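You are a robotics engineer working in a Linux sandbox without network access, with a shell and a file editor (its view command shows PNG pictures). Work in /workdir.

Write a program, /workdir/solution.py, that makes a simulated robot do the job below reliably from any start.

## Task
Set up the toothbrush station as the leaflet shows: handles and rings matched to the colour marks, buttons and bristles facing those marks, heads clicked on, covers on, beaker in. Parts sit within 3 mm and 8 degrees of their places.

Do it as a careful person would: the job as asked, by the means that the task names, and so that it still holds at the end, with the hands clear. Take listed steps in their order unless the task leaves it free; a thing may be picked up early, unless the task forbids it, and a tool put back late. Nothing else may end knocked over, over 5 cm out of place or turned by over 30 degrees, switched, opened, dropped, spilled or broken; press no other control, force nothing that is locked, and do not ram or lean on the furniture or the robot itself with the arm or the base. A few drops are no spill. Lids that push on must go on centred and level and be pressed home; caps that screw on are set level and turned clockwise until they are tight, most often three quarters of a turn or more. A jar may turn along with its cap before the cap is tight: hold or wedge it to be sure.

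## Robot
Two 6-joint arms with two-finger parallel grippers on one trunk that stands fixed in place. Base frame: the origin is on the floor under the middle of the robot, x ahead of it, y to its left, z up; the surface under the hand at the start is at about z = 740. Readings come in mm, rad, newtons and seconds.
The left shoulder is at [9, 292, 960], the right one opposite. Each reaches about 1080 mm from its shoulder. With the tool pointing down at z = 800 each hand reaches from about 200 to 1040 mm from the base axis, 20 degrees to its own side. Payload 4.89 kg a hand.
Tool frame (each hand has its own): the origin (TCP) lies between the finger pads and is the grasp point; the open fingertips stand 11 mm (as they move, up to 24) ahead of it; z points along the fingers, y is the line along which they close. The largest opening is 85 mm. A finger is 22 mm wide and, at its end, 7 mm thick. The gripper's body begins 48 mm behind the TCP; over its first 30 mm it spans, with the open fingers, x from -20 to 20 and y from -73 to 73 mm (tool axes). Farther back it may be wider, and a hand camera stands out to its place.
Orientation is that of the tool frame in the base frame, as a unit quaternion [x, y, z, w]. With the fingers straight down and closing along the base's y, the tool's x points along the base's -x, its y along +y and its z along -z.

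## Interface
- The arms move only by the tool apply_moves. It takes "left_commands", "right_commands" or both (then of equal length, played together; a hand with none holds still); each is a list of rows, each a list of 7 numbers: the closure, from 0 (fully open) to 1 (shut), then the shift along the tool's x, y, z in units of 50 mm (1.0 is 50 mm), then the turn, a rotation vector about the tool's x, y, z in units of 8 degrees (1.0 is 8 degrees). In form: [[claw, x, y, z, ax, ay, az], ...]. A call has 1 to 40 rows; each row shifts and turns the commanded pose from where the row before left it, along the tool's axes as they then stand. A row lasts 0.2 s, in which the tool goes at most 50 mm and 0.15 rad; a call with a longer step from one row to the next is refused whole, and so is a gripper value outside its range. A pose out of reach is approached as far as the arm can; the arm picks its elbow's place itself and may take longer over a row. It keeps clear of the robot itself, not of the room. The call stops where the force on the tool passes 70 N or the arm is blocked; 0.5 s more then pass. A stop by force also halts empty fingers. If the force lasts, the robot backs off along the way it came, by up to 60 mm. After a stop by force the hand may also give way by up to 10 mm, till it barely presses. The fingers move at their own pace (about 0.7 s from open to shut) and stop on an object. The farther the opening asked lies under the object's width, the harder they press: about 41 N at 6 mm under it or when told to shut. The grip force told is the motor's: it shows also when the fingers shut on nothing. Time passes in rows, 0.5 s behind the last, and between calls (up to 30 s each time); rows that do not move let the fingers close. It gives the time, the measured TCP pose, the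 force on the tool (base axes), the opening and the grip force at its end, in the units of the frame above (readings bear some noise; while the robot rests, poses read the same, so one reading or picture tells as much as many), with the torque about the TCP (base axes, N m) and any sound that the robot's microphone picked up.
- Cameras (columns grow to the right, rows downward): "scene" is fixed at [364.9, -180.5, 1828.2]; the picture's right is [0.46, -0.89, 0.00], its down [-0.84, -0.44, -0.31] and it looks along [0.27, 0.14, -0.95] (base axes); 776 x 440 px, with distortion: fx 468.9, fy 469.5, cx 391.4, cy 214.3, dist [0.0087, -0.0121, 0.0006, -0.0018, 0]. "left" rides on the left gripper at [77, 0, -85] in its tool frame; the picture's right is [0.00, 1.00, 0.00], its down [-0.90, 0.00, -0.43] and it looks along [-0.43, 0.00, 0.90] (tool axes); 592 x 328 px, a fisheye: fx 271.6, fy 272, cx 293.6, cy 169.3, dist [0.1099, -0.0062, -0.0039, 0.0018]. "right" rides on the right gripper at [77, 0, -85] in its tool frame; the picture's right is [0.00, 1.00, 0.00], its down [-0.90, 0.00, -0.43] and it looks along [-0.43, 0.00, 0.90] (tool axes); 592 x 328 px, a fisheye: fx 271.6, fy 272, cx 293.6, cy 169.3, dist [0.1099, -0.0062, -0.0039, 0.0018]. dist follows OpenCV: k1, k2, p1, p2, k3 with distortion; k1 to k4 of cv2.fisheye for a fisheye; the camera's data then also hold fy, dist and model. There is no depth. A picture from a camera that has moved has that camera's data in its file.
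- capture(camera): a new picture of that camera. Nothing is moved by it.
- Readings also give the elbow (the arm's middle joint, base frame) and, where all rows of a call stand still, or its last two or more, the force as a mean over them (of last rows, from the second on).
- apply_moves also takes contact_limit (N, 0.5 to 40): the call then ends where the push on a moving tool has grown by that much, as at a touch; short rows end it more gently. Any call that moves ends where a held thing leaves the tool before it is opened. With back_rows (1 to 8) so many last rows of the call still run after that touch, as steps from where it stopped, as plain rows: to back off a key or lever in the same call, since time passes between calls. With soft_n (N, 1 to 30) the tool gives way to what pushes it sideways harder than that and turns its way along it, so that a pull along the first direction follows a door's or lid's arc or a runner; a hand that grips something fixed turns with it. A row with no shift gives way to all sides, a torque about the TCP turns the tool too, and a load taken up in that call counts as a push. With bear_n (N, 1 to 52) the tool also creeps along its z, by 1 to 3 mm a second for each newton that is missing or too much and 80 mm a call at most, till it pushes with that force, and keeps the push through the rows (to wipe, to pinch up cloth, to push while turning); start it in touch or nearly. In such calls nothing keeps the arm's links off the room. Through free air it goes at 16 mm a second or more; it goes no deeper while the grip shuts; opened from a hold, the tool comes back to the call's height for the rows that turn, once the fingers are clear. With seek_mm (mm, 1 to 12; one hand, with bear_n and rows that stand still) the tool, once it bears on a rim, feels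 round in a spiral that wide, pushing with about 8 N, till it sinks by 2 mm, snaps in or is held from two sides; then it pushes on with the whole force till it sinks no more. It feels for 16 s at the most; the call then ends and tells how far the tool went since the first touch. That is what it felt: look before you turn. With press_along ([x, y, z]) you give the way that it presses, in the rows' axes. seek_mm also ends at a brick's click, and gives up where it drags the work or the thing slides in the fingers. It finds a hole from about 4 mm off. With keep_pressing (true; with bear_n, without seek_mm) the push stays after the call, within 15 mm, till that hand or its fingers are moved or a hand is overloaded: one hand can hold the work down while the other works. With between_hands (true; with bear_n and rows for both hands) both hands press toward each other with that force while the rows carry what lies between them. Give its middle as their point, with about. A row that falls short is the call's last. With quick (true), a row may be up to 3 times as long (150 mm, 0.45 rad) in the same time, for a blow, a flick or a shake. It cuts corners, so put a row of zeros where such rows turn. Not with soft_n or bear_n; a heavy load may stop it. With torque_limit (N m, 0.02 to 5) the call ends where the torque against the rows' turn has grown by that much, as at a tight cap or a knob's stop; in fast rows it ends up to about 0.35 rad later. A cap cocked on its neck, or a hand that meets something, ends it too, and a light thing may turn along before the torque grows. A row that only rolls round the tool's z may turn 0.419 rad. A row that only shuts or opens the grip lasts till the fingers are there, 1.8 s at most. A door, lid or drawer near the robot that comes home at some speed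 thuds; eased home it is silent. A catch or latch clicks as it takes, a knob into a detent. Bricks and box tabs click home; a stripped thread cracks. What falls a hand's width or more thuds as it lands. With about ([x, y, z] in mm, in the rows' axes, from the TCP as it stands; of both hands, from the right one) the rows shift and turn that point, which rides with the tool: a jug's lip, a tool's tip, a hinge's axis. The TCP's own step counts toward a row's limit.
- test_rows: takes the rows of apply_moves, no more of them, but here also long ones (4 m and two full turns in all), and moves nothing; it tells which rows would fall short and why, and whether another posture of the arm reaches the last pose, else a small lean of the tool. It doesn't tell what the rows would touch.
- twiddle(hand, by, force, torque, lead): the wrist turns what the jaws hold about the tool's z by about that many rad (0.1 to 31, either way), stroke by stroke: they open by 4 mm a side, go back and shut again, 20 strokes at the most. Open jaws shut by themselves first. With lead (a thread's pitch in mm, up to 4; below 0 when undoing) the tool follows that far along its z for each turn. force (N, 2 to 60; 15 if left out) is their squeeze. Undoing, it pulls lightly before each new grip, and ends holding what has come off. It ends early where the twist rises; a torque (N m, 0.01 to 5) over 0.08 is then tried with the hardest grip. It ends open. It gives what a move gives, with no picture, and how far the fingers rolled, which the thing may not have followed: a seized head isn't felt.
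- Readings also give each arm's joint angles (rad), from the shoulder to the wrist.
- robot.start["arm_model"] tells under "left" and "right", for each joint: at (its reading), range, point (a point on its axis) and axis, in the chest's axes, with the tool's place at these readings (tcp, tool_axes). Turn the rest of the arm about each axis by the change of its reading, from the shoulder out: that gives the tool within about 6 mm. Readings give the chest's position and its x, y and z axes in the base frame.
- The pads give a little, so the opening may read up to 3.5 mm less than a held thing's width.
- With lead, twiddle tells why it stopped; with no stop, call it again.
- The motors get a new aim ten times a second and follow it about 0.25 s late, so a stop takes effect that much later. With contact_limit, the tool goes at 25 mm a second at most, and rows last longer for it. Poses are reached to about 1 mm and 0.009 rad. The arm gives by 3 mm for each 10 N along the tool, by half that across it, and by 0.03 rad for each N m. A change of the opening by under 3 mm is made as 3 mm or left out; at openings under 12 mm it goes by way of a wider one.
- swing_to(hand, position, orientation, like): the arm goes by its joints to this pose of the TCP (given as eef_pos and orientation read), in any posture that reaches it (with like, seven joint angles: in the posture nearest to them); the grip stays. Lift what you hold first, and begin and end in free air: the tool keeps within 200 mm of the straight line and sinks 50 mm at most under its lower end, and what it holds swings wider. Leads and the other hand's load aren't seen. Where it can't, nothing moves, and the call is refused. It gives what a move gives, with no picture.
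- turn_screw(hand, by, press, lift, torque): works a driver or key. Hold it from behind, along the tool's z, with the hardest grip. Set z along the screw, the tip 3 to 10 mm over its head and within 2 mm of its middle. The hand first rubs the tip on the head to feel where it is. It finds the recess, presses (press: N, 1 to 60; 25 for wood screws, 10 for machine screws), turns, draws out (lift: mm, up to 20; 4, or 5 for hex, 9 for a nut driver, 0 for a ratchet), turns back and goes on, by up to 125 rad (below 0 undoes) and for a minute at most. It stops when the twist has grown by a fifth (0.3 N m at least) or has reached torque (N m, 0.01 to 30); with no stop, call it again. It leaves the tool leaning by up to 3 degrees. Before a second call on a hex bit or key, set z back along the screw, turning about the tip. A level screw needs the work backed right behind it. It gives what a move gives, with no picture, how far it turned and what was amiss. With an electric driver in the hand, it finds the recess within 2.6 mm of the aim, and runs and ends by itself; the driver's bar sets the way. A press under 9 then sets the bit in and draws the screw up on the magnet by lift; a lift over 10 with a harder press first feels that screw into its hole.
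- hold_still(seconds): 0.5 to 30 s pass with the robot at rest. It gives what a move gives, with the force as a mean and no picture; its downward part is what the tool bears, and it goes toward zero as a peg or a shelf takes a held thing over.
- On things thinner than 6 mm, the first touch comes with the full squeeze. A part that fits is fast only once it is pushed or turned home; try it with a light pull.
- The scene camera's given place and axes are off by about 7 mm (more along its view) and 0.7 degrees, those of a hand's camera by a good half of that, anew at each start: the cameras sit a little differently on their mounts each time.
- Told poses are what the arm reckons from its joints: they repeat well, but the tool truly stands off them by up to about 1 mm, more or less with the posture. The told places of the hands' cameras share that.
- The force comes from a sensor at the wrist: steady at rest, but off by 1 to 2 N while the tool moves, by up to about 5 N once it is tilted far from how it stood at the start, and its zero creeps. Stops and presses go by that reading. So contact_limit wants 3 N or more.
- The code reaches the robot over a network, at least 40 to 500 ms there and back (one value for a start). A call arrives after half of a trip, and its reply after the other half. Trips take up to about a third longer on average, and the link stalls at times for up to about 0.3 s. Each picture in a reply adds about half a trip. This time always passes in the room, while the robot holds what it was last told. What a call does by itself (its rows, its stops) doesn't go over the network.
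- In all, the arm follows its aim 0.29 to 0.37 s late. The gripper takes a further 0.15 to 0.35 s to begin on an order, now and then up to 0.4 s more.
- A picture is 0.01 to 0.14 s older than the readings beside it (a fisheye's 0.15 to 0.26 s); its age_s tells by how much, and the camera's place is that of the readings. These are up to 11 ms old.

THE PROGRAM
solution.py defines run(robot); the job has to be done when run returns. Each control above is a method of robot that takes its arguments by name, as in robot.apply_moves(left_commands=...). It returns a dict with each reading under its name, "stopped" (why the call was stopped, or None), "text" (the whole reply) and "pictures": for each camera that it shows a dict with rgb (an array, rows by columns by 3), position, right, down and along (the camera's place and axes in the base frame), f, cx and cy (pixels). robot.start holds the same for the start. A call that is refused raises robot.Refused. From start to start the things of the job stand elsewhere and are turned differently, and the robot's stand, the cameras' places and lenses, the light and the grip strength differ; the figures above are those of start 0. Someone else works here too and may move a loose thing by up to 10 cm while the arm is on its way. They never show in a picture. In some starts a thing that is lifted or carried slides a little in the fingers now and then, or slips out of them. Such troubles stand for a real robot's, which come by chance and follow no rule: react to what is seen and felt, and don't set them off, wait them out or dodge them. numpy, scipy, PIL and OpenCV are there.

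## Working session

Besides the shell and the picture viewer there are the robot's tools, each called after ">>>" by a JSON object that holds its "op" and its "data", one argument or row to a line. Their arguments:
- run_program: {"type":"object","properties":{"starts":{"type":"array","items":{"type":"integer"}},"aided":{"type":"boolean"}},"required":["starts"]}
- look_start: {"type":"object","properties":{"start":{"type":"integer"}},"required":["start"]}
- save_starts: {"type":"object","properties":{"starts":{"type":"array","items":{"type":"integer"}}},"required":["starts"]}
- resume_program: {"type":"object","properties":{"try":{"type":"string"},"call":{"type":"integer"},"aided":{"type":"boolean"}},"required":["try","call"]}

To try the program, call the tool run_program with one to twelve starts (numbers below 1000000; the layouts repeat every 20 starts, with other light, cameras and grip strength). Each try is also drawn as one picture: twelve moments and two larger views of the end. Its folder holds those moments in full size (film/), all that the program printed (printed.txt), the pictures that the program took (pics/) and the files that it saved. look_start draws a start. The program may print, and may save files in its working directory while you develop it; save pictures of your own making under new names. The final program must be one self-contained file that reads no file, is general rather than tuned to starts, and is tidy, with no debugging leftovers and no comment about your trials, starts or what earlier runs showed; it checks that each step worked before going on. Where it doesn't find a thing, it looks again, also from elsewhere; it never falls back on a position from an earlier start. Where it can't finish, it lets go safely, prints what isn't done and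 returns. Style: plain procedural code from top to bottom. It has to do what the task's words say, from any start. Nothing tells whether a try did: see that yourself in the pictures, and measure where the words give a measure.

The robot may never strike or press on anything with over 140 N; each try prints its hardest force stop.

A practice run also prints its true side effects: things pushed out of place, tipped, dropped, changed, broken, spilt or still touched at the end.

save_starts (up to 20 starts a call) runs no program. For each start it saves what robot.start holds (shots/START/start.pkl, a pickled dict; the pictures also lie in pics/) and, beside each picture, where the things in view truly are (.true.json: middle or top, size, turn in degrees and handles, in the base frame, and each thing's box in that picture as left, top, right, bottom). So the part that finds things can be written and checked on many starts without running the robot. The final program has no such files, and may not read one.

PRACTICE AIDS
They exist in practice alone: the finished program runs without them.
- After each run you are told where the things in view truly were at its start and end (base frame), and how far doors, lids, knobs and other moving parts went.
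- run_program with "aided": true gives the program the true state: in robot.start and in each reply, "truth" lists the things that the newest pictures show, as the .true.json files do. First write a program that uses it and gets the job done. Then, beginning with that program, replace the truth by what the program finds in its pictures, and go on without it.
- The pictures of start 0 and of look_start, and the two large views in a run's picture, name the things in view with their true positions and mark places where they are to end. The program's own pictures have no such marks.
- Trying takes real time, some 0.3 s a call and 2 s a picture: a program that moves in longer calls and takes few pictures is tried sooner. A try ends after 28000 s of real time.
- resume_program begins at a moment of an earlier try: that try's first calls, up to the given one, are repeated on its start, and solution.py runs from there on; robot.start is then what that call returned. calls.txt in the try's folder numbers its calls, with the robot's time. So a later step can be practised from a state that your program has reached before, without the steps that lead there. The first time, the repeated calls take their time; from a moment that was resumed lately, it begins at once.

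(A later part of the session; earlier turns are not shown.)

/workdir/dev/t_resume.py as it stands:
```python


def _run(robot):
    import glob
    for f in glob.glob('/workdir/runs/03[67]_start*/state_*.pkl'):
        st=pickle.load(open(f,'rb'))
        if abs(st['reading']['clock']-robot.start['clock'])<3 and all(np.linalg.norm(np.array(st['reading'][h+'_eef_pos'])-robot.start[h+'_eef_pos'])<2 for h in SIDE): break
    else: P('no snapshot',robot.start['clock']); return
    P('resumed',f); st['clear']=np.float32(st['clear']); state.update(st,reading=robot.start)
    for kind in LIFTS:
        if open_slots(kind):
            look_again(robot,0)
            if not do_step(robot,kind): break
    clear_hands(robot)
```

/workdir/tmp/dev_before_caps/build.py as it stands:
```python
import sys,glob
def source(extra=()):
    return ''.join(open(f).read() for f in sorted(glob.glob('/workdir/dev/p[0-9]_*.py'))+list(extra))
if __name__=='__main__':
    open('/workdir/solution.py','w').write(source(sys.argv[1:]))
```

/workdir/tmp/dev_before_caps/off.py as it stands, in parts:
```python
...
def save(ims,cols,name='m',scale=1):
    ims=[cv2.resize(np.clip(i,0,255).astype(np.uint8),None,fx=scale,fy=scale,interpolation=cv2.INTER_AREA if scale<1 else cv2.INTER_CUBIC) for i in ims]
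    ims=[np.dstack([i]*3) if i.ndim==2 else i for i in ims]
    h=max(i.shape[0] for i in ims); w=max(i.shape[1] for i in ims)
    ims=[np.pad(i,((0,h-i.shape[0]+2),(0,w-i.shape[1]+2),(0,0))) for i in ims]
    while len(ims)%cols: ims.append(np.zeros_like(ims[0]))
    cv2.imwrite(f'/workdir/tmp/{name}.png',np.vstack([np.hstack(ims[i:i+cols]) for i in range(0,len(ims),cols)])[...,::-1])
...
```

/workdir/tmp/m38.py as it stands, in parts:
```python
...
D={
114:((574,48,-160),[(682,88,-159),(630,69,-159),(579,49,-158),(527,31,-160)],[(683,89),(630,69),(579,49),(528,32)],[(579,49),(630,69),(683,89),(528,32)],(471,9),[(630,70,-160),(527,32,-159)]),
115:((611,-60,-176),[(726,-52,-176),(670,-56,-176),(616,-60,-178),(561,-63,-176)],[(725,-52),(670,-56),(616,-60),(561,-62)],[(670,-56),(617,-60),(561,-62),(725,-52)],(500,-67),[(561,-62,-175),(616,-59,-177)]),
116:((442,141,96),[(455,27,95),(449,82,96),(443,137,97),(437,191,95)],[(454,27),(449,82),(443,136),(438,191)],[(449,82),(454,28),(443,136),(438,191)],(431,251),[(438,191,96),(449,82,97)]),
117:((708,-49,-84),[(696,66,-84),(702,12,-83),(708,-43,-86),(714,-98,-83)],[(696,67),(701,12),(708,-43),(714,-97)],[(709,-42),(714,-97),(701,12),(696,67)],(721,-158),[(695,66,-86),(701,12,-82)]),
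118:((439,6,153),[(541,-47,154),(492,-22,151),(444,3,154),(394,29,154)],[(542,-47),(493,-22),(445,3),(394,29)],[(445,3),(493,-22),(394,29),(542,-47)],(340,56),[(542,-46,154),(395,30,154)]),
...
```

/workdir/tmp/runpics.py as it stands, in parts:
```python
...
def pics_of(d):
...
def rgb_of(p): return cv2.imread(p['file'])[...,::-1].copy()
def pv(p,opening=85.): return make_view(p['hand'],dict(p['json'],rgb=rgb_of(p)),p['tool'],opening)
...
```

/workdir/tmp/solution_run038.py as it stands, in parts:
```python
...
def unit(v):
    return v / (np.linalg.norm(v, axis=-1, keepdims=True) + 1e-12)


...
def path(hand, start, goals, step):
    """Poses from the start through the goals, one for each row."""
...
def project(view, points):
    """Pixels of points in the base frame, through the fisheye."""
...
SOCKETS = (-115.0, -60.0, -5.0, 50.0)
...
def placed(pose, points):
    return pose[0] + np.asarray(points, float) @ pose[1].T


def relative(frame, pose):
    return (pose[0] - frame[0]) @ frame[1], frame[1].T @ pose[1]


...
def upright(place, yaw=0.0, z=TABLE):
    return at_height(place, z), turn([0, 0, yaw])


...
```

```bash
cd /workdir && cat tmp/runpics.py; ls runs/038_start118/pics | head -8; ls runs/038_start118/pics | wc -l; cat runs/038_start118/pics/$(ls runs/038_start118/pics | grep json | sed -n 30p); sed -n '/def look_again/,/^$/p' dev/p6_look.py; grep -n "scene" dev/p*.py
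```

```text
# helpers: views of a run made with the final build (pictures + json only)
import sys; sys.path.insert(0,'/workdir/dev')
from off import *
import os
def pics_of(d):
    calls=[l.split() for l in open(f'/workdir/runs/{d}/calls.txt') if l[0].isdigit()]
    caps=[(int(c[0]),float(c[1])) for c in calls if c[3]=='capture']
    fs=sorted((f for f in os.listdir(f'/workdir/runs/{d}/pics') if f.endswith('.png') and not f.startswith('000')),key=lambda f:int(f.split('_')[0]))
    assert len(fs)==len(caps),(len(fs),len(caps))
    out=[]
    for f,(c,t) in zip(fs,caps):
        j=json.load(open(f'/workdir/runs/{d}/pics/{f[:-4]}.json'))
        A=np.array([j['right'],j['down'],j['along']]).T; A=Rotation.from_matrix(A).as_matrix()
        out.append(dict(file=f'/workdir/runs/{d}/pics/{f}',call=c,t=t,hand=f[:-4].split('_')[1],json=j,tool=joined((np.array(j['position']),A),inverse((CAMERA_AT,CAMERA_AXES)))))
    return out
def rgb_of(p): return cv2.imread(p['file'])[...,::-1].copy()
def pv(p,opening=85.): return make_view(p['hand'],dict(p['json'],rgb=rgb_of(p)),p['tool'],opening)
def start_gains(d):
    for h in SIDE:
        j=json.load(open(f'/workdir/runs/{d}/pics/000_{h}.json')); A=Rotation.from_matrix(np.array([j['right'],j['down'],j['along']]).T).as_matrix()
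        state['gains'][h]=np.ones(3)
        balance_colours(make_view(h,dict(j,rgb=cv2.imread(f'/workdir/runs/{d}/pics/000_{h}.png')[...,::-1]),joined((np.array(j['position']),A),inverse((CAMERA_AT,CAMERA_AXES))),85.))
def listing(P,a,b):
    print('; '.join(f"{i}:c{p['call']}{p['hand'][0]} {p['tool'][0].round().astype(int).tolist()}y{yaw_of(p['tool'][1]):.0f}t{tilt_of(p['tool'][1]):.0f}".replace(', ',',') for i,p in list(enumerate(P))[a:b]))
def sheet(P,idx,cols=4,scale=.6,name='m'):
    ims=[]
    for i in idx:
        im=rgb_of(P[i]); cv2.putText(im,f"{i} c{P[i]['call']}",(5,25),0,.8,(255,0,0),2); ims.append(im)
    save(ims,cols,name,scale)
000_left.json
000_left.png
000_right.json
000_right.png
000_scene.json
000_scene.png
005_right.json
005_right.png
766
{"position": [507.0, 322.2, 1006.8], "right": [0.9446, 0.3283, 0.0024], "down": [0.2952, -0.8523, 0.4319], "along": [0.1438, -0.4072, -0.902], "f": 271.6, "cx": 293.6, "cy": 169.3, "fy": 272.0, "dist": [0.1099, -0.0062, -0.0039, 0.0018], "model": "fisheye", "age_s": 0.224}def look_again(robot, round_number):
    """Surveys the table anew, for the things that are not where they were."""
    views = survey_views(robot, round_number)
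    follow_fixture(state["base"], views)
    if not (state["rack"]["pose"] and follow_fixture(state["rack"], views)):
        state["rack"]["pose"] = find_rack(views)
    carve(views)
    for part in loose_parts():
        if part["pose"] and not follow(part, views, fallen=True):
            part["pose"] = None
    for part in loose_parts():
        if not part["pose"]:
            search(part, views, WORK_AREA, fallen=True)
```

```bash
cd /workdir && python3 - <<'E'
from PIL import Image, ImageDraw
import glob
S=range(114,124)
ims=[Image.open(sorted(glob.glob(f'runs/038_start{s}/film/*.png'))[-1]).convert('RGB') for s in S]
print(ims[0].size)
w,h=ims[0].size
W,H=int(w*0.62),int(h*0.62)
M=Image.new('RGB',(W*3,H*4))
for i,(s,im) in enumerate(zip(S,ims)):
    t=im.resize((W,H),Image.LANCZOS); ImageDraw.Draw(t).text((4,4),str(s),fill=(255,255,0)); M.paste(t,(i%3*W,i//3*H))
M.save('tmp/m.png'); print(M.size)
E
```

```text
(640, 400)
(1188, 992)
```

View /workdir/tmp/m.png

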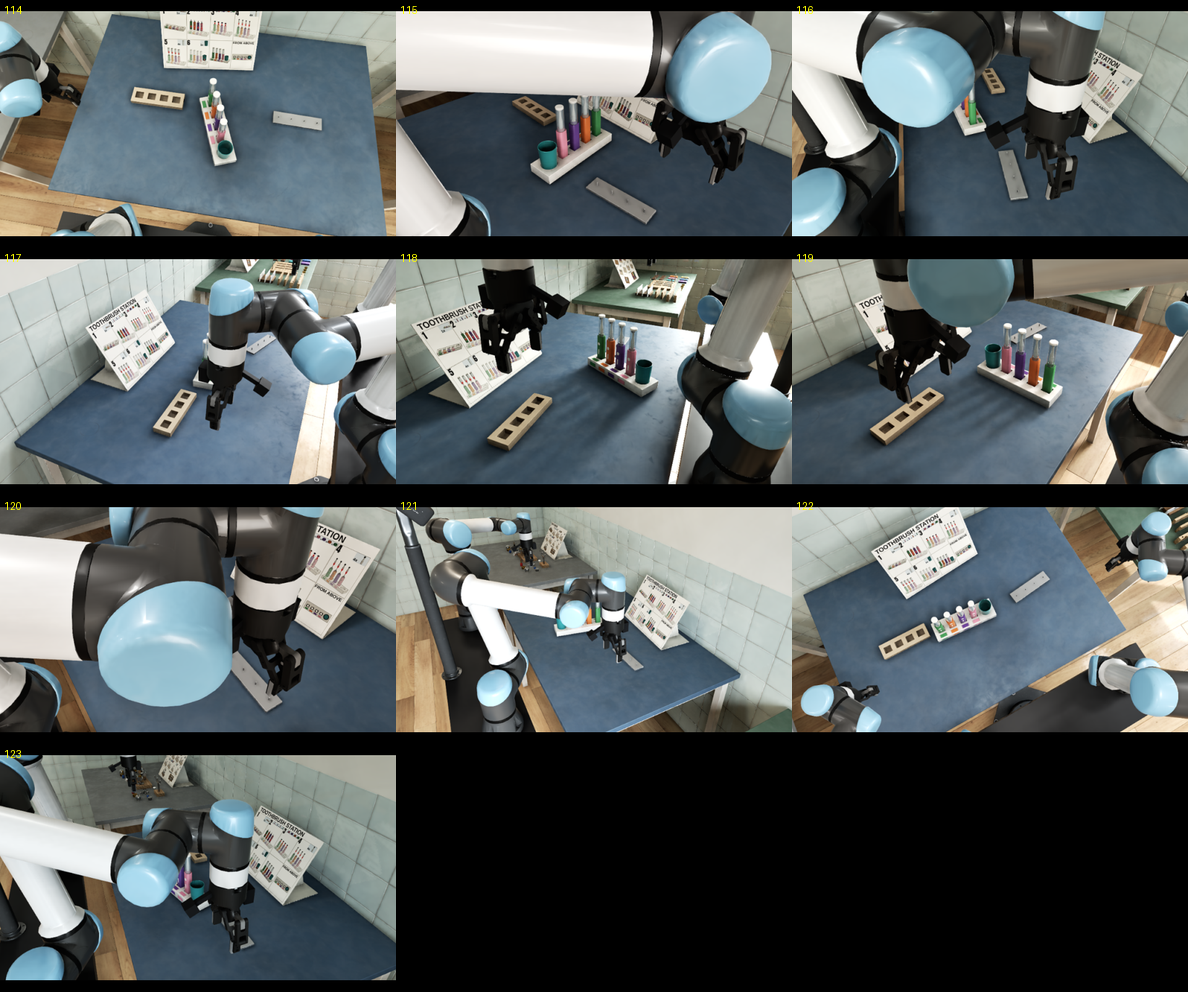

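```bash
cd /workdir && cat dev/p6_look.py
```

```text
# ---------------------------------------------------------------- getting about

def rise(robot, hand, height, **options):
    place, axes = tool_pose(hand)
    return move(robot, hand, (at_height(place, height), axes), **options)


def park(robot, hand):
    if hand not in state["parked"]:
        if tool_pose(hand)[0][2] < LOOK_HEIGHT - 5:
            rise(robot, hand, TRAVEL_HEIGHT, rest=0)
        move(robot, hand, (np.array([470.0, 530.0 * SIDE[hand], 1080.0]), pointing_down(0)), rest=0)
        state["parked"].add(hand)


def travel(robot, hand, place, axes, hanging=0.0):
    """Brings the tool to a pose from above, with the other arm out of the way. What it holds hangs that far down."""
    park(robot, OTHER[hand])
    state["parked"].discard(hand)
    here, turned = tool_pose(hand)
    height = TRAVEL_HEIGHT if hanging else LOOK_HEIGHT
    goals = [(at_height(here, height), turned)] if here[2] < height - 5 else []
    if hanging:
        way = np.linspace(here, place, 40)[:, None, :2] + rim(0, 35)[::4, :2]
        if heights_over(way).max() > TRAVEL_HEIGHT - hanging - 12 - TABLE:
            nearer = min(here[0], place[0], 700.0)
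            goals += [(np.array([nearer, here[1], height]), turned), (np.array([nearer, place[1], height]), axes)]
    if place[2] < height:
        goals.append((at_height(place, height), axes))
    return move(robot, hand, *goals, (place, axes), step=35.0 if hanging else 45.0)


def look_from(robot, hand, place, axes):
    travel(robot, hand, place, axes)
    if state["opening"][hand] < 85:
        set_fingers(robot, hand, 85.0)
    return look(robot, hand)


def look_around(robot, hand, target, turns, pitch=8, height=LOOK_HEIGHT):
    """Views of the target from several sides."""
    heading = posture(hand, target, FINGERS_DOWN)[0]
    now = lean_and_yaw(hand, *tool_pose(hand))[1] - heading
    return [look_from(robot, hand, *viewing_pose(hand, target, height, heading + yaw, pitch))
            for yaw in (turns if abs(now - turns[0]) <= abs(now - turns[-1]) else turns[::-1])]


# ---------------------------------------------------------------- keeping track of the things

WANTED = ([("handle", colour) for colour in COLOURS] + [("ring", colour) for colour in COLOURS]
          + [("head", None)] * 4 + [("cover", None)] * 4 + [("beaker", None)])
SURE = {"handle": 0.28, "ring": 0.33, "head": 0.3, "cover": 0.58, "beaker": 0.3}
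SURE_LYING = {"handle": 0.35, "ring": 0.45, "head": 0.5, "cover": 0.55, "beaker": 0.3}


def new_thing(kind, colour, solid, pose=None):
    """Notes a thing. Its pose is None while it is held or missing; its slot is None until it stands in the base."""
    state["things"].append({"kind": kind, "colour": colour, "solid": solid, "pose": pose, "slot": None,
                            "home": False, "done": False, "tries": 0, "failures": [], "not at": None})
    return state["things"][-1]


def loose_parts():
    return [thing for thing in state["things"] if thing["kind"] in SURE and thing["slot"] is None]


def is_possible(part, pose):
    """Whether the part could rest in this pose: on something, and not inside another known thing."""
    solid, lying = part["solid"], is_lying(pose)
    axis = placed(pose, np.outer(np.linspace(0.1, 0.75, 7) * length_of(solid) * lying, UP))
    core = GRIPS[part["kind"]][1] / 2 - 5 if lying else 0.0
    floors = np.full(len(axis), TABLE)
    for other in state["things"]:
        if other is not part and other["pose"]:
            points = placed(other["pose"], points_of(other["solid"]))
            over = footprint(points, axis[:, :2], max(core, 2))
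            floors[over] = np.maximum(floors[over], points[:, 2].max())
    support = max(floors.max(), TABLE + min(HOLDER_TOP, heights_over(axis[:, :2], [part]).max()))
    return (axis[:, 2] - core + 3 > floors).all() and placed(pose, points_of(solid))[:, 2].min() - 6 < support


def evidence(views, kind, solid, pose):
    """How much the views speak for a part in this pose. A cover's cap counts too, if the table is behind the cover."""
    share = agreement(views, solid, pose, 1.2)
    if kind == "cover":
        share += min(0.3, 3 * cap_seen(views, pose)) if is_lying(pose) or pose[0][2] < TABLE + 30 else 0.27
    return share


def is_seen(views, kind, solid, pose):
    return evidence(views, kind, solid, pose) > (SURE_LYING if is_lying(pose) else SURE)[kind]


def search(part, views, area, fallen=False):
    """Looks for a standing part in the area, or for one that may have fallen; notes its pose if it is found."""
    kind, colour, solid, rack = part["kind"], part["colour"], part["solid"], state["rack"]["pose"]
    poses = find_standing(views, kind, colour, area)
    if fallen:
        for ground in (RACK_TOP, HOLDER_TOP, BASE_TOP):
            poses += find_standing(views, kind, colour, area, ground)
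        poses += [pose for ground in (0.0, BASE_TOP) for pose in find_lying(views, kind, colour, area, ground)]
        if poses and kind in ("head", "cover"):
            middles = np.array([middle_of(solid, pose) for pose in poses])
            poses = list(itertools.compress(poses, TABLE + bulk_over(middles) < middles[:, 2] + 2))
    pegs = [joined(rack, upright((x, 0), 0, RACK_TOP)) for x in PEGS] if kind == "head" and rack else []
    ranked, not_at, part["not at"] = [], part["not at"], None
    for bonus, pose in [(0.25, pose) for pose in pegs] + [(0.0, pose) for pose in poses]:
        near = nearest_views(views, middle_of(solid, pose), 4)
        if near and is_possible(part, pose) and (not_at is None or np.linalg.norm(pose[0] - not_at) > 10):
            ranked.append((evidence(near, kind, solid, pose) + bonus, pose, near))
    for _, pose, near in sorted(ranked, key=lambda entry: -entry[0]):
        pose = with_yaw(near, kind, colour, pose)
        if is_seen(near, kind, solid, pose):
            part.update(pose=pose, slot=None, home=False)
            return True
    return False


def follow(part, views, fallen=False):
    """Checks that a loose part is where it was, or finds it nearby."""
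    solid, pose = in_any_light(part["solid"]) if part["colour"] else part["solid"], part["pose"]
    near = nearest_views(views, middle_of(solid, pose))
    if len(near) < 2:
        return False
    if is_lying(pose):
        pose = fit_lying(near, solid, pose, (3, 1.5, 1))
    else:
        pose = fit(near, solid, pose, (3, 3, 0, 0, 0, 0), (3, 1.5, 1))
    if is_seen(near, part["kind"], solid, pose):
        part["pose"] = pose
        return True
    return search(part, views, area_around(pose[0], 130), fallen)


def follow_fixture(fixture, views):
    """Checks that the base or the rack is where it was, or finds it nearby; what stands in it goes along."""
    old = fixture["pose"]
    pose = fit(views, fixture["solid"], old, (3, 3, 0, 0, 0, 1), (3, 1.5, 0.8))
    if agreement(views, fixture["solid"], pose, 1.2) < 0.3:
        finder = find_rack if fixture["kind"] == "rack" else find_base
        pose = finder(views, area_around(old[0], 280))
        if pose is None or agreement(views, fixture["solid"], pose, 1.5) < 0.3:
            return False
        if fixture["kind"] == "rack" and abs(wrap(yaw_of(pose[1]) - yaw_of(old[1]))) > 90:
            pose = pose[0], pose[1] @ turn([0, 0, 180])
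    outline = placed(old, fixture["solid"][0][1])
    for thing in state["things"]:
        if thing["pose"] and thing is not fixture and footprint(outline, thing["pose"][0][None, :2])[0]:
            thing["pose"] = joined(pose, relative(old, thing["pose"]))
    fixture["pose"] = pose
    return True


def survey_views(robot, round_number):
    """Views of the whole table, from other sides in each round."""
    axes = pointing_down((0, 40, -40)[round_number % 3], -10)
    return [look_from(robot, hand, np.array([x, y * SIDE[hand] + 20, 1065.0]), axes) for hand in ("right", "left")
            for x, y in ((480, 140), (480, 490), (650, 380), (650, 40), (800, 130), (800, 430))]


def fingertip_sighting(view):
    """The fingertips as a solid, with a view that is free only along their inner edges."""
    y, z = view["opening"] / 2, finger_reach(view["opening"]) - 1.4
    free = np.zeros_like(view["free"])
    for side in (-y, y):
        for ends in ([(7, side, z), (-8, side, z)], [(-11, side, z - 4), (-11, side, z - 24)]):
            a, b = project(view, placed(view["tool"], ends))
            across = unit(b - a)[::-1] * [12, -12]
            cv2.fillConvexPoly(free, np.int32([a + across, b + across, b - across, a - across]), 1)
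    return dict(view, free=free), [("dark", box((-10.6, 11.4), (side, side * 1.15), (z - 30, z))) for side in (-y, y)]


def measure_mount(hand, views):
    """Measures how the hand's camera sits on its mount, from how its views show the base and the fingertips."""
    base, tips = state["base"], []

    def sightings_of(values):
        mount, pose = state["mount"][hand] + values[6:], nudged(base["pose"], base["pose"], values)
        return ([(shifted(view, mount), base["solid"], pose) for view in views]
                + [(shifted(view, mount), solid, view["tool"]) for view, solid in tips])

    for reaches in ((12, 8, 5, 3, 2, 1), (2.5, 1.5, 1, 1)):
        values = settle(sightings_of, (5, 5, 1, 0, 0, 3, 5, 5, 5, 1, 1, 1), reaches)
        base["pose"] = nudged(base["pose"], base["pose"], values)
        state["mount"][hand] = state["mount"][hand] + values[6:]
        tips = [fingertip_sighting(mounted(view)) for view in views]
    base["pose"] = upright(base["pose"][0], yaw_of(base["pose"][1]))


def calibrate(robot, hand, views):
    """Looks at the base from all round to calibrate the hand's camera."""
    target = placed(state["base"]["pose"], UP * BASE_TOP)
    more = []
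    for yaw, pitch in ((-140, -10), (-70, 15), (0, 28), (70, 15), (140, -10)):
        more += look_around(robot, hand, target, [yaw], pitch, 1020.0)
    measure_mount(hand, [view for view in views if view["hand"] == hand] + more)
    carve([mounted(view) for view in more])


def survey(robot):
    """Finds the base, calibrates both cameras on it, and finds all the parts and obstacles."""
    for round_number in range(3):
        views = survey_views(robot, round_number)
        pose = find_base(views)
        if pose:
            break
    else:
        return False
    state["marks"] = read_marks(views, pose)
    state["base"] = new_thing("base", None, base_solid(state["marks"]), pose)
    for hand in ("left", "right"):
        calibrate(robot, hand, views)
    views = [mounted(view) for view in views]
    carve(views)
    state["rack"] = new_thing("rack", None, RACK, find_rack(views))
    for kind, colour in WANTED:
        search(new_thing(kind, colour, solid_of(kind, colour)), views, WORK_AREA)
    return True


def look_again(robot, round_number):
    """Surveys the table anew, for the things that are not where they were."""
    views = survey_views(robot, round_number)
    follow_fixture(state["base"], views)
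    if not (state["rack"]["pose"] and follow_fixture(state["rack"], views)):
        state["rack"]["pose"] = find_rack(views)
    carve(views)
    for part in loose_parts():
        if part["pose"] and not follow(part, views, fallen=True):
            part["pose"] = None
    for part in loose_parts():
        if not part["pose"]:
            search(part, views, WORK_AREA, fallen=True)


def check_up_on(robot, hand, part):
    """Looks at a loose part from several sides, and at all that stands around it. Returns the views that found it."""
    target = middle_of(part["solid"], part["pose"])
    views = look_around(robot, hand, target, np.array([-55, 0, 55]) + (0, 28, -28)[part["tries"] % 3])
    carve(views, area_around(target, 180))
    if part["kind"] == "head" and state["rack"]["pose"]:
        follow_fixture(state["rack"], views)
    for other in loose_parts():
        if other is not part and other["pose"] and np.linalg.norm(other["pose"][0] - target) < 200:
            follow(other, views)
    in_doubt = part["slot"] is None and (part["tries"] > 0 or is_lying(part["pose"]))
    part["tries"] += 1
    found = in_doubt and search(part, views, area_around(target, 130), fallen=True)
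    if not found and not follow(part, views, fallen=True):
        part.update({"pose": None, "slot": None, "home": False, "not at": part["pose"][0]})
        return []
    part["pose"] = with_yaw(views, part["kind"], part["colour"], part["pose"])
    if part["kind"] == "handle" and not is_lying(part["pose"]):
        target = middle_of(part["solid"], part["pose"])
        heading = posture(hand, target, FINGERS_DOWN)[0]
        faces = sorted((wrap(yaw_of(part["pose"][1]) + side - heading) for side in (90, -90)), key=abs, reverse=True)
        for yaw in (faces[0], faces[1], faces[0] - 35 * np.sign(faces[0]), faces[1] - 35 * np.sign(faces[1])):
            if button_seen(views, part["colour"], part["pose"]) < 0.5:
                views += look_around(robot, hand, target, [np.clip(yaw, -150, 150)], 15)
                part["pose"] = with_yaw(views, "handle", part["colour"], part["pose"])
    return views
```

```bash
cd /workdir && cat > tmp/m39.py <<'E'
import sys; sys.path.insert(0,'/workdir/tmp')
from runpics import *
exec(open('/workdir/tmp/m38.py').read().split('for s,(b')[0])
ims=[]
for s,(b,*_) in D.items():
    P=pics_of(f'038_start{s}'); base=upright(b[:2],b[2])
    out=[];last=None
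    for i,p in enumerate(P):
        q=p['tool'][0]; l=relative(base,(q,np.eye(3)))[0]
        on=abs(l[0])<150 and abs(l[1])<14
        if q[2]>1055 and abs(p['tool'][1][2,2])>0.97 and abs(q[0]-480)<3 and abs(q[1]+120)<3: tag='SURVEY'
        elif not on and q[2]<(870 if True else 0) and i>30: 
            tag=f"({q[0]:.0f},{q[1]:.0f},{q[2]:.0f})"
        elif on and q[2]<975 and i>30:
            tag='S%d'%np.argmin(np.abs(np.array([-115,-60,-5,50,110])-l[0]))
        else: continue
        key=tag if tag[0]!='(' else q[:2]
        same=last is not None and i-last[0]<4 and ((isinstance(key,str) and isinstance(last[1],str) and key==last[1]) or (not isinstance(key,str) and not isinstance(last[1],str) and np.linalg.norm(key-last[1])<25))
        if same: out[-1]=(out[-1][0],tag)
        else: out.append((i,tag))
        last=(i,key)
    print(s,len(P),' '.join(f'{i}:{t}' for i,t in out)); print()
E
python3 tmp/m39.py
```

```text
114 306 0:SURVEY 31:S1 43:(549,422,860) 46:S2 61:(791,368,859) 64:S3 77:(806,266,859) 80:S0 91:(398,223,767) 96:S0 107:(599,347,767) 112:S1 123:(632,517,767) 128:S2 139:(517,194,767) 144:S3 156:(667,-374,779) 160:S0 172:(670,-210,780) 176:S1 188:(667,-319,780) 192:S2 204:(669,-265,779) 208:S3 220:(767,-88,816) 227:S0 240:(535,-324,815) 247:S1 257:(561,-198,815) 264:S2 274:(856,-161,815) 281:S3 294:(668,-119,815) 298:S4

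115 338 0:SURVEY 31:S2 43:(772,152,859) 46:S3 59:(647,123,860) 66:(789,46,858) 69:S0 77:SURVEY 92:(533,58,776) 96:(492,97,812) 100:(486,98,859) 110:(501,97,859) 113:S1 124:(628,54,767) 129:S1 140:(793,282,767) 145:S2 156:(715,73,767) 161:S3 172:(367,182,767) 177:S0 189:(575,-330,781) 193:S0 205:(581,-385,780) 209:S1 221:(568,-276,780) 225:S2 237:(562,-221,780) 241:S3 253:(691,-497,815) 260:S0 271:(773,-462,816) 278:S1 288:(775,-295,815) 295:S2 307:(566,-154,815) 314:S3 326:(745,-187,815) 330:S4

116 304 0:SURVEY 31:S0 43:(708,371,859) 46:S1 59:(573,186,859) 62:S2 75:(559,340,859) 78:S3 89:(793,320,766) 94:S0 105:(731,222,766) 110:S1 121:(594,81,767) 126:S2 137:(465,361,768) 142:S3 154:(539,-158,780) 158:S3 170:(526,-269,780) 174:S2 186:(532,-215,779) 190:S1 202:(522,-323,779) 206:S0 218:(670,56,815) 225:S0 237:(489,-88,816) 244:S2 254:(345,-223,815) 261:S1 273:(469,-389,816) 280:S3 292:(672,-139,815) 296:S4

117 340 0:SURVEY 31:S0 43:(602,243,859) 46:S2 59:(869,207,859) 62:S1 76:(858,56,859) 79:S3 90:(829,357,767) 95:S0 106:(887,312,767) 111:S2 122:(845,-52,765) 127:S1 138:(656,215,766) 143:S3 155:(581,-267,780) 159:S0 171:(561,-319,779) 175:S1 187:(542,-370,779) 191:S2 199:SURVEY 211:SURVEY 227:(524,-421,779) 231:S3 246:S3 257:(707,-348,815) 264:S0 274:(816,-140,815) 281:S1 291:(819,-266,815) 298:S2 311:(613,-161,814) 318:S3 328:(548,-20,815) 332:S4

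118 380 0:SURVEY 31:S2 45:(454,242,860) 48:S3 61:(391,248,859) 64:S1 77:(461,367,859) 79:SURVEY 94:(526,321,770) 98:(467,314,814) 102:(464,312,860) 112:(473,319,858) 114:SURVEY 131:(502,150,859) 134:S0 145:(432,452,767) 150:S2 161:(685,18,767) 166:S3 177:(761,377,767) 182:S1 193:(555,188,766) 198:S0 210:(531,-214,781) 214:S3 227:S3 238:(533,-269,780) 242:S2 254:(531,-159,779) 258:S0 270:(532,-324,781) 274:S1 287:S1 298:(451,-173,814) 305:S3 317:(841,-281,814) 324:S2 334:(669,-132,815) 341:S0 351:(738,-233,815) 358:S1 368:(668,-52,815) 372:S4

119 311 0:SURVEY 31:S0 43:(711,262,859) 46:S1 59:(748,189,858) 62:S2 75:(625,396,858) 78:S3 89:(544,230,767) 94:S0 105:(621,542,767) 110:S1 121:(844,406,767) 126:S2 137:(660,185,783) 142:(727,225,767) 147:S3 159:(705,-197,780) 163:S0 175:(716,-143,779) 179:S1 191:(686,-304,779) 195:S2 207:(696,-251,781) 211:S3 223:(699,-3,815) 230:S0 246:(667,-76,815) 253:S1 265:(814,-268,815) 272:S2 282:(849,-164,815) 289:S3 299:(795,1,815) 303:S4

120 306 0:SURVEY 31:S0 43:(694,407,859) 46:S1 59:(538,93,858) 62:S2 75:(842,-68,859) 78:S3 89:(666,53,767) 94:S2 105:(525,143,767) 110:S0 121:(766,168,767) 126:S3 137:(606,451,770) 142:S1 154:(634,-416,780) 158:S0 170:(638,-361,781) 174:S1 186:(642,-305,779) 190:S2 202:(630,-470,781) 206:S3 218:(823,-430,815) 225:S0 237:(760,-372,815) 244:S1 254:(729,-420,815) 261:S2 275:(750,-152,815) 282:S3 294:(751,-257,816) 298:S4

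121 298 0:SURVEY 31:S0 43:(539,475,859) 46:S1 59:(646,325,859) 62:S2 75:(620,390,860) 78:S3 89:(638,488,767) 94:S1 105:(683,587,767) 110:S2 121:(678,-6,767) 126:S3 137:(904,426,766) 142:S0 154:(741,-131,780) 158:S0 170:(744,-187,781) 174:S1 186:(747,-242,781) 190:S2 202:(750,-297,780) 206:S3 218:(605,-177,815) 225:S0 235:(844,44,815) 242:S1 252:(752,-385,815) 259:S2 269:(599,-316,815) 276:S3 286:(533,-133,815) 290:S4

122 303 0:SURVEY 31:S0 43:(814,293,858) 46:S1 59:(538,175,859) 62:S2 75:(744,113,859) 78:S3 89:(437,444,766) 94:S0 105:(730,21,767) 110:S1 121:(500,117,767) 126:S2 137:(747,227,767) 142:S3 154:(627,-198,780) 158:S0 170:(641,-307,780) 174:S1 186:(633,-252,780) 190:S2 202:(648,-361,780) 206:S3 218:(672,-107,815) 225:S0 237:(729,-160,815) 244:S1 254:(791,-251,815) 261:S2 271:(527,-282,816) 278:S3 291:(495,-15,815) 295:S4

123 298 0:SURVEY 31:S0 43:(829,225,859) 46:S1 59:(540,260,859) 62:S2 75:(803,522,859) 78:S3 89:(739,16,767) 94:S0 105:(704,205,767) 110:S2 121:(816,404,767) 126:S3 137:(947,317,766) 142:S1 154:(667,-249,779) 158:S0 170:(662,-139,779) 174:S1 186:(664,-193,781) 190:S2 202:(669,-303,780) 206:S3 218:(798,-348,815) 225:S0 235:(511,-234,815) 242:S1 252:(760,-178,814) 259:S2 269:(810,-197,815) 276:S3 286:(771,-73,815) 290:S4
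```

```bash
cd /workdir && python3 - <<'E'
import sys; sys.path.insert(0,'/workdir/tmp')
from runpics import *
ims=[]
for s,idx in ((115,(60,61,62,92)),(117,(196,197,198,227)),(118,(78,94,113,131)),(119,(134,137,138,142))):
    P=pics_of(f'038_start{s}')
    for i in idx:
        im=rgb_of(P[i]); cv2.putText(im,f"{s}: {i} c{P[i]['call']}",(5,25),0,.8,(255,0,0),2); ims.append(im)
save(ims,4,'m',.62)
ims=[]
for s in range(114,124):
    P=pics_of(f'038_start{s}')
    for i in (-2,-1):
        im=rgb_of(P[i]); cv2.putText(im,f"{s}",(5,25),0,.8,(255,0,0),2); ims.append(im)
save(ims,4,'m2',.62)
E
```

```text
(no output)
```

View /workdir/tmp/m.png

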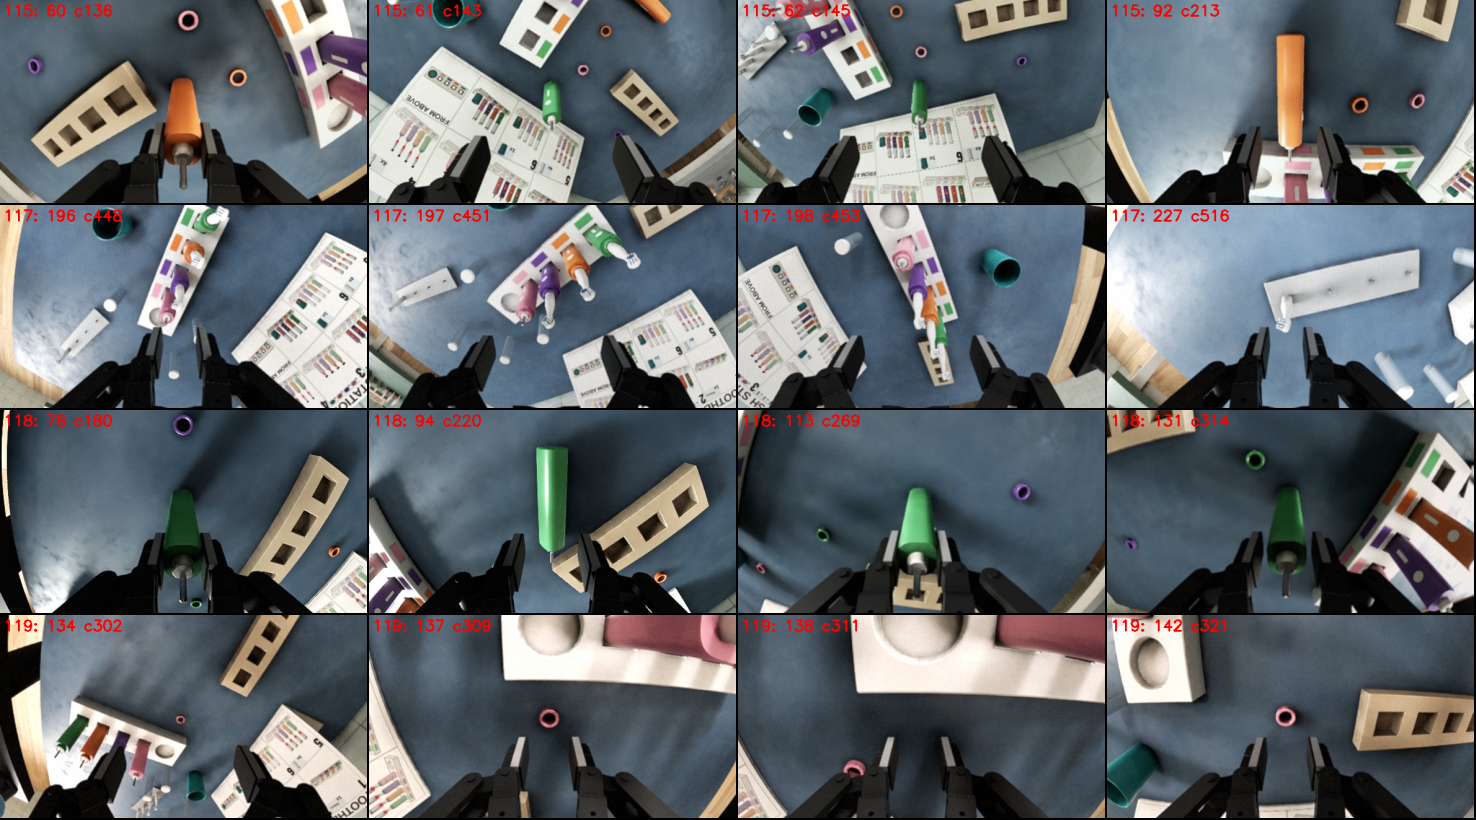

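View /workdir/tmp/m2.png

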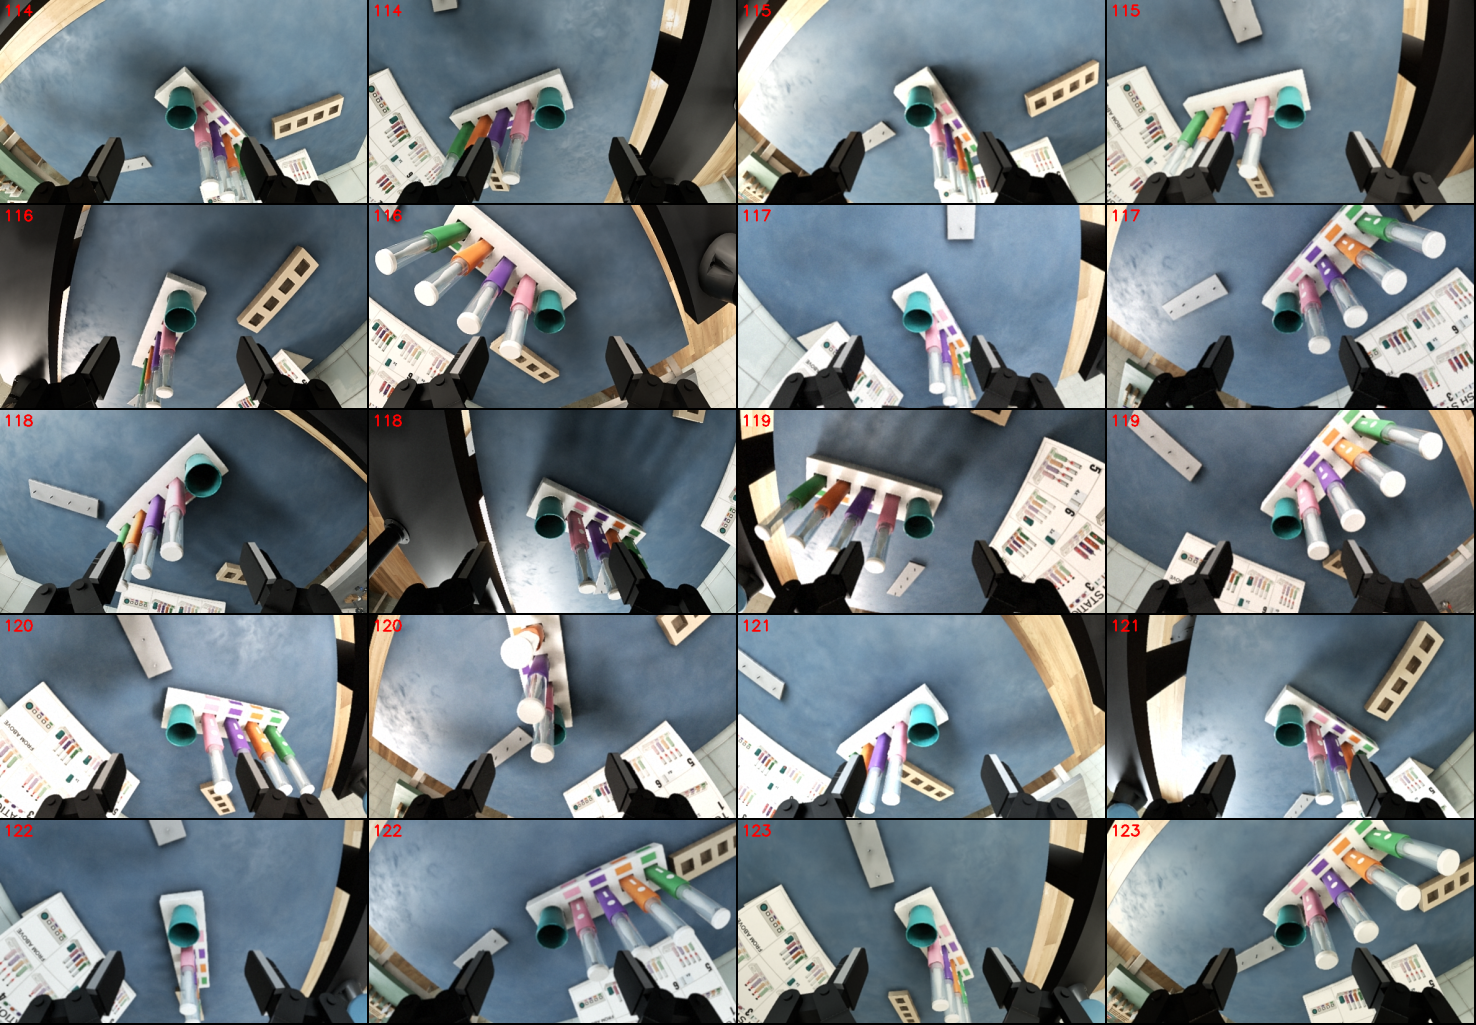

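```bash
cd /workdir && cat > tmp/m40.py <<'E'
import sys; sys.path.insert(0,'/workdir/tmp')
from runpics import *
exec(open('/workdir/tmp/m38.py').read().split('for s,(b')[0])
first_cover={114:220,115:253,116:218,117:257,118:298,119:223,120:218,121:218,122:218,123:218}
rows=[]
for s,(b,H,*_) in D.items():
    P=pics_of(f'038_start{s}'); base=upright(b[:2],b[2]); row=[]
    for k,x in enumerate(SOCKETS):
        top=placed(base,np.array([x,0,14+127+64.]))
        # nearest picture, before the covers, that has this head in the middle part of the frame
        best=None
        for i in range(first_cover[s]-9,first_cover[s]-4):
            p=P[i]; c=np.array(p['json']['position']); d=unit(top-c)
            if d@np.array(p['json']['along'])>0.6:
                v=pv(p); px=project(v,top[None])[0]
                if 30<px[0]<560 and 25<px[1]<300 and v['free'][int(px[1]),int(px[0])]:
                    sc=np.linalg.norm(top-c)
                    if best is None or sc<best[0]: best=(sc,p,v,px)
        if best is None: row.append(np.zeros((140,140,3),np.uint8)); continue
        sc,p,v,px=best; r=22*272/sc; f=70/r
        M=np.array([[f,0,70-f*px[0]],[0,f,70-f*px[1]]]); im=cv2.warpAffine(rgb_of(p),M,(140,140),flags=cv2.INTER_CUBIC)
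        a=project(v,placed(base,np.array([[x,-12,205.],[x,-20,205.]])))
        a=((a-px)*f+70).astype(int); cv2.arrowedLine(im,tuple(map(int,a[0])),tuple(map(int,a[1])),(255,0,0),1,tipLength=.3)
        cv2.putText(im,f'{s}/{k}',(2,12),0,.4,(255,255,0),1); row.append(im)
    rows.append(np.hstack(row))
cv2.imwrite('/workdir/tmp/m.png',np.vstack([np.hstack(rows[i:i+2]) for i in range(0,10,2)])[...,::-1])
E
python3 tmp/m40.py; python3 dev/build.py dev/dbg1.py dev/t_resume.py; ls runs/037_start100/state_* runs/037_start113/state_* | tr '\n' ' '
```

```text
runs/037_start100/state_1004.pkl runs/037_start100/state_1092.pkl runs/037_start100/state_1117.pkl runs/037_start100/state_1143.pkl runs/037_start100/state_1169.pkl runs/037_start100/state_1195.pkl runs/037_start100/state_1221.pkl runs/037_start100/state_1247.pkl runs/037_start100/state_1273.pkl runs/037_start100/state_185.pkl runs/037_start100/state_252.pkl runs/037_start100/state_547.pkl runs/037_start100/state_889.pkl runs/037_start100/state_958.pkl runs/037_start113/state_1026.pkl runs/037_start113/state_1199.pkl runs/037_start113/state_1314.pkl runs/037_start113/state_164.pkl runs/037_start113/state_258.pkl runs/037_start113/state_576.pkl 
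```

View /workdir/tmp/m.png

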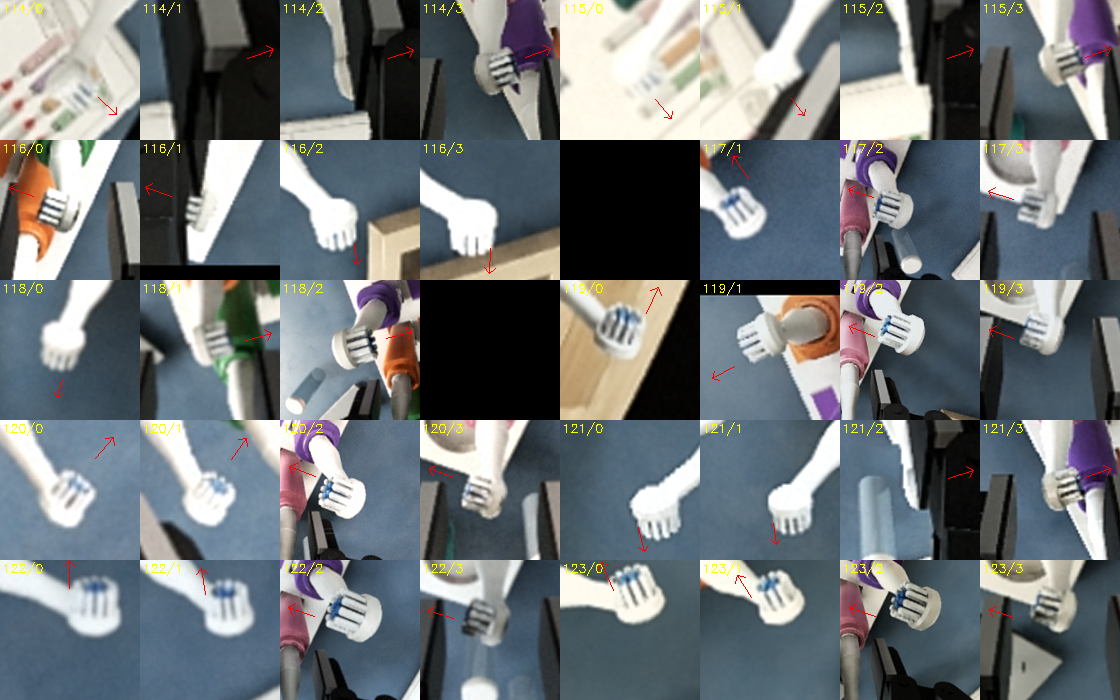

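>>> {"op": "resume_program", "data": {
  "try": "037_start100",
  "call": 1092,
  "aided": true
}}

```text
start 100: the program ran to its end; ended at 2538 s after 141 calls; force stops 0; side effects: none; picture: runs/039_start100/film.png
truly, at the start (base frame, mm): charging base middle [552.0, -123.0, 757.0], turned -37.0 degrees; green brush handle middle [609.0, 42.0, 814.0], turned 41.0 degrees; green ring middle [526.0, 142.0, 744.0], turned -73.0 degrees; clear brush cover middle [760.0, -373.0, 782.0], turned -142.0 degrees; orange brush handle middle [695.0, 406.0, 814.0], turned -121.0 degrees; orange ring middle [606.0, 449.0, 744.0], turned 129.0 degrees; clear brush cover middle [730.0, -421.0, 782.0], turned -94.0 degrees; purple brush handle middle [538.0, 92.0, 814.0], turned -80.0 degrees; purple ring middle [666.0, 52.0, 744.0], turned -85.0 degrees; clear brush cover middle [750.0, -154.0, 782.0], turned -66.0 degrees; pink brush handle middle [842.0, -68.0, 814.0], turned -14.0 degrees; pink ring middle [767.0, 167.0, 744.0], turned 62.0 degrees; clear brush cover middle [823.0, -431.0, 782.0], turned 92.0 degrees; teal rinse beaker middle [751.0, -258.0, 781.0], turned 98.0 degrees; brush head middle [642.0, -307.0, 783.0], turned -69.0 degrees; brush head middle [638.0, -361.0, 783.0], turned -134.0 degrees
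truly, at the end (base frame, mm): charging base middle [552.0, -123.0, 757.0], turned -37.0 degrees; green brush handle middle [460.0, -53.0, 828.0], turned -36.0 degrees; green ring middle [459.0, -54.0, 876.0], turned -101.0 degrees; clear brush cover middle [459.0, -54.0, 914.0], turned 151.0 degrees; orange brush handle middle [504.0, -86.0, 828.0], turned -35.0 degrees; orange ring middle [504.0, -87.0, 876.0], turned 20.0 degrees; clear brush cover middle [504.0, -87.0, 914.0], turned -131.0 degrees; purple brush handle middle [548.0, -120.0, 828.0], turned -37.0 degrees; purple ring middle [548.0, -121.0, 876.0], turned -127.0 degrees; clear brush cover middle [591.0, -152.0, 914.0], turned 53.0 degrees; pink brush handle middle [591.0, -153.0, 828.0], turned -40.0 degrees; pink ring middle [591.0, -152.0, 876.0], turned -26.0 degrees; clear brush cover middle [548.0, -121.0, 914.0], turned -126.0 degrees; teal rinse beaker middle [638.0, -190.0, 803.0], turned -120.0 degrees; brush head middle [459.0, -54.0, 916.0], turned -36.0 degrees; brush head middle [591.0, -153.0, 916.0], turned -38.0 degrees
```

>>> {"op": "resume_program", "data": {
  "try": "037_start113",
  "call": 1026,
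  "aided": true
}}

```text
start 113: the program ran to its end; ended at 2823 s after 297 calls; force stops 0; side effects: tb green was dropped, not set down; tb pink was dropped, not set down; picture: runs/040_start113/film.png
truly, at the start (base frame, mm): charging base middle [688.0, -39.0, 757.0], turned -90.0 degrees; green brush handle middle [713.0, 339.0, 814.0], turned 18.0 degrees; green ring middle [553.0, 56.0, 744.0], turned -27.0 degrees; clear brush cover middle [781.0, -73.0, 782.0], turned -160.0 degrees; orange brush handle middle [498.0, 176.0, 814.0], turned -161.0 degrees; orange ring middle [844.0, 94.0, 744.0], turned 37.0 degrees; clear brush cover middle [908.0, -331.0, 782.0], turned 152.0 degrees; purple brush handle middle [781.0, 18.0, 814.0], turned 63.0 degrees; purple ring middle [837.0, 8.0, 744.0], turned 8.0 degrees; clear brush cover middle [923.0, -382.0, 782.0], turned -116.0 degrees; pink brush handle middle [484.0, -36.0, 814.0], turned -58.0 degrees; pink ring middle [770.0, -155.0, 744.0], turned -104.0 degrees; clear brush cover middle [694.0, -239.0, 782.0], turned 164.0 degrees; teal rinse beaker middle [828.0, -261.0, 781.0], turned -3.0 degrees; brush head middle [551.0, -121.0, 783.0], turned -65.0 degrees; brush head middle [551.0, -175.0, 783.0], turned -130.0 degrees
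truly, at the end (base frame, mm): charging base middle [688.0, -39.0, 757.0], turned -90.0 degrees; green brush handle middle [688.0, 76.0, 828.0], turned -89.0 degrees; green ring middle [687.0, 76.0, 876.0], turned -119.0 degrees; clear brush cover middle [688.0, -33.0, 914.0], turned -47.0 degrees; orange brush handle middle [688.0, 21.0, 828.0], turned -90.0 degrees; orange ring middle [688.0, 21.0, 876.0], turned -52.0 degrees; clear brush cover middle [688.0, -89.0, 914.0], turned 45.0 degrees; purple brush handle middle [688.0, -34.0, 828.0], turned -90.0 degrees; purple ring middle [688.0, -34.0, 876.0], turned -81.0 degrees; clear brush cover middle [688.0, 21.0, 914.0], turned 154.0 degrees; pink brush handle middle [688.0, -89.0, 828.0], turned -89.0 degrees; pink ring middle [688.0, -89.0, 876.0], turned -35.0 degrees; clear brush cover middle [687.0, 76.0, 914.0], turned 74.0 degrees; teal rinse beaker middle [688.0, -150.0, 803.0], turned 88.0 degrees; brush head middle [687.0, 21.0, 916.0], turned -89.0 degrees; brush head middle [687.0, -89.0, 916.0], turned -91.0 degrees
```

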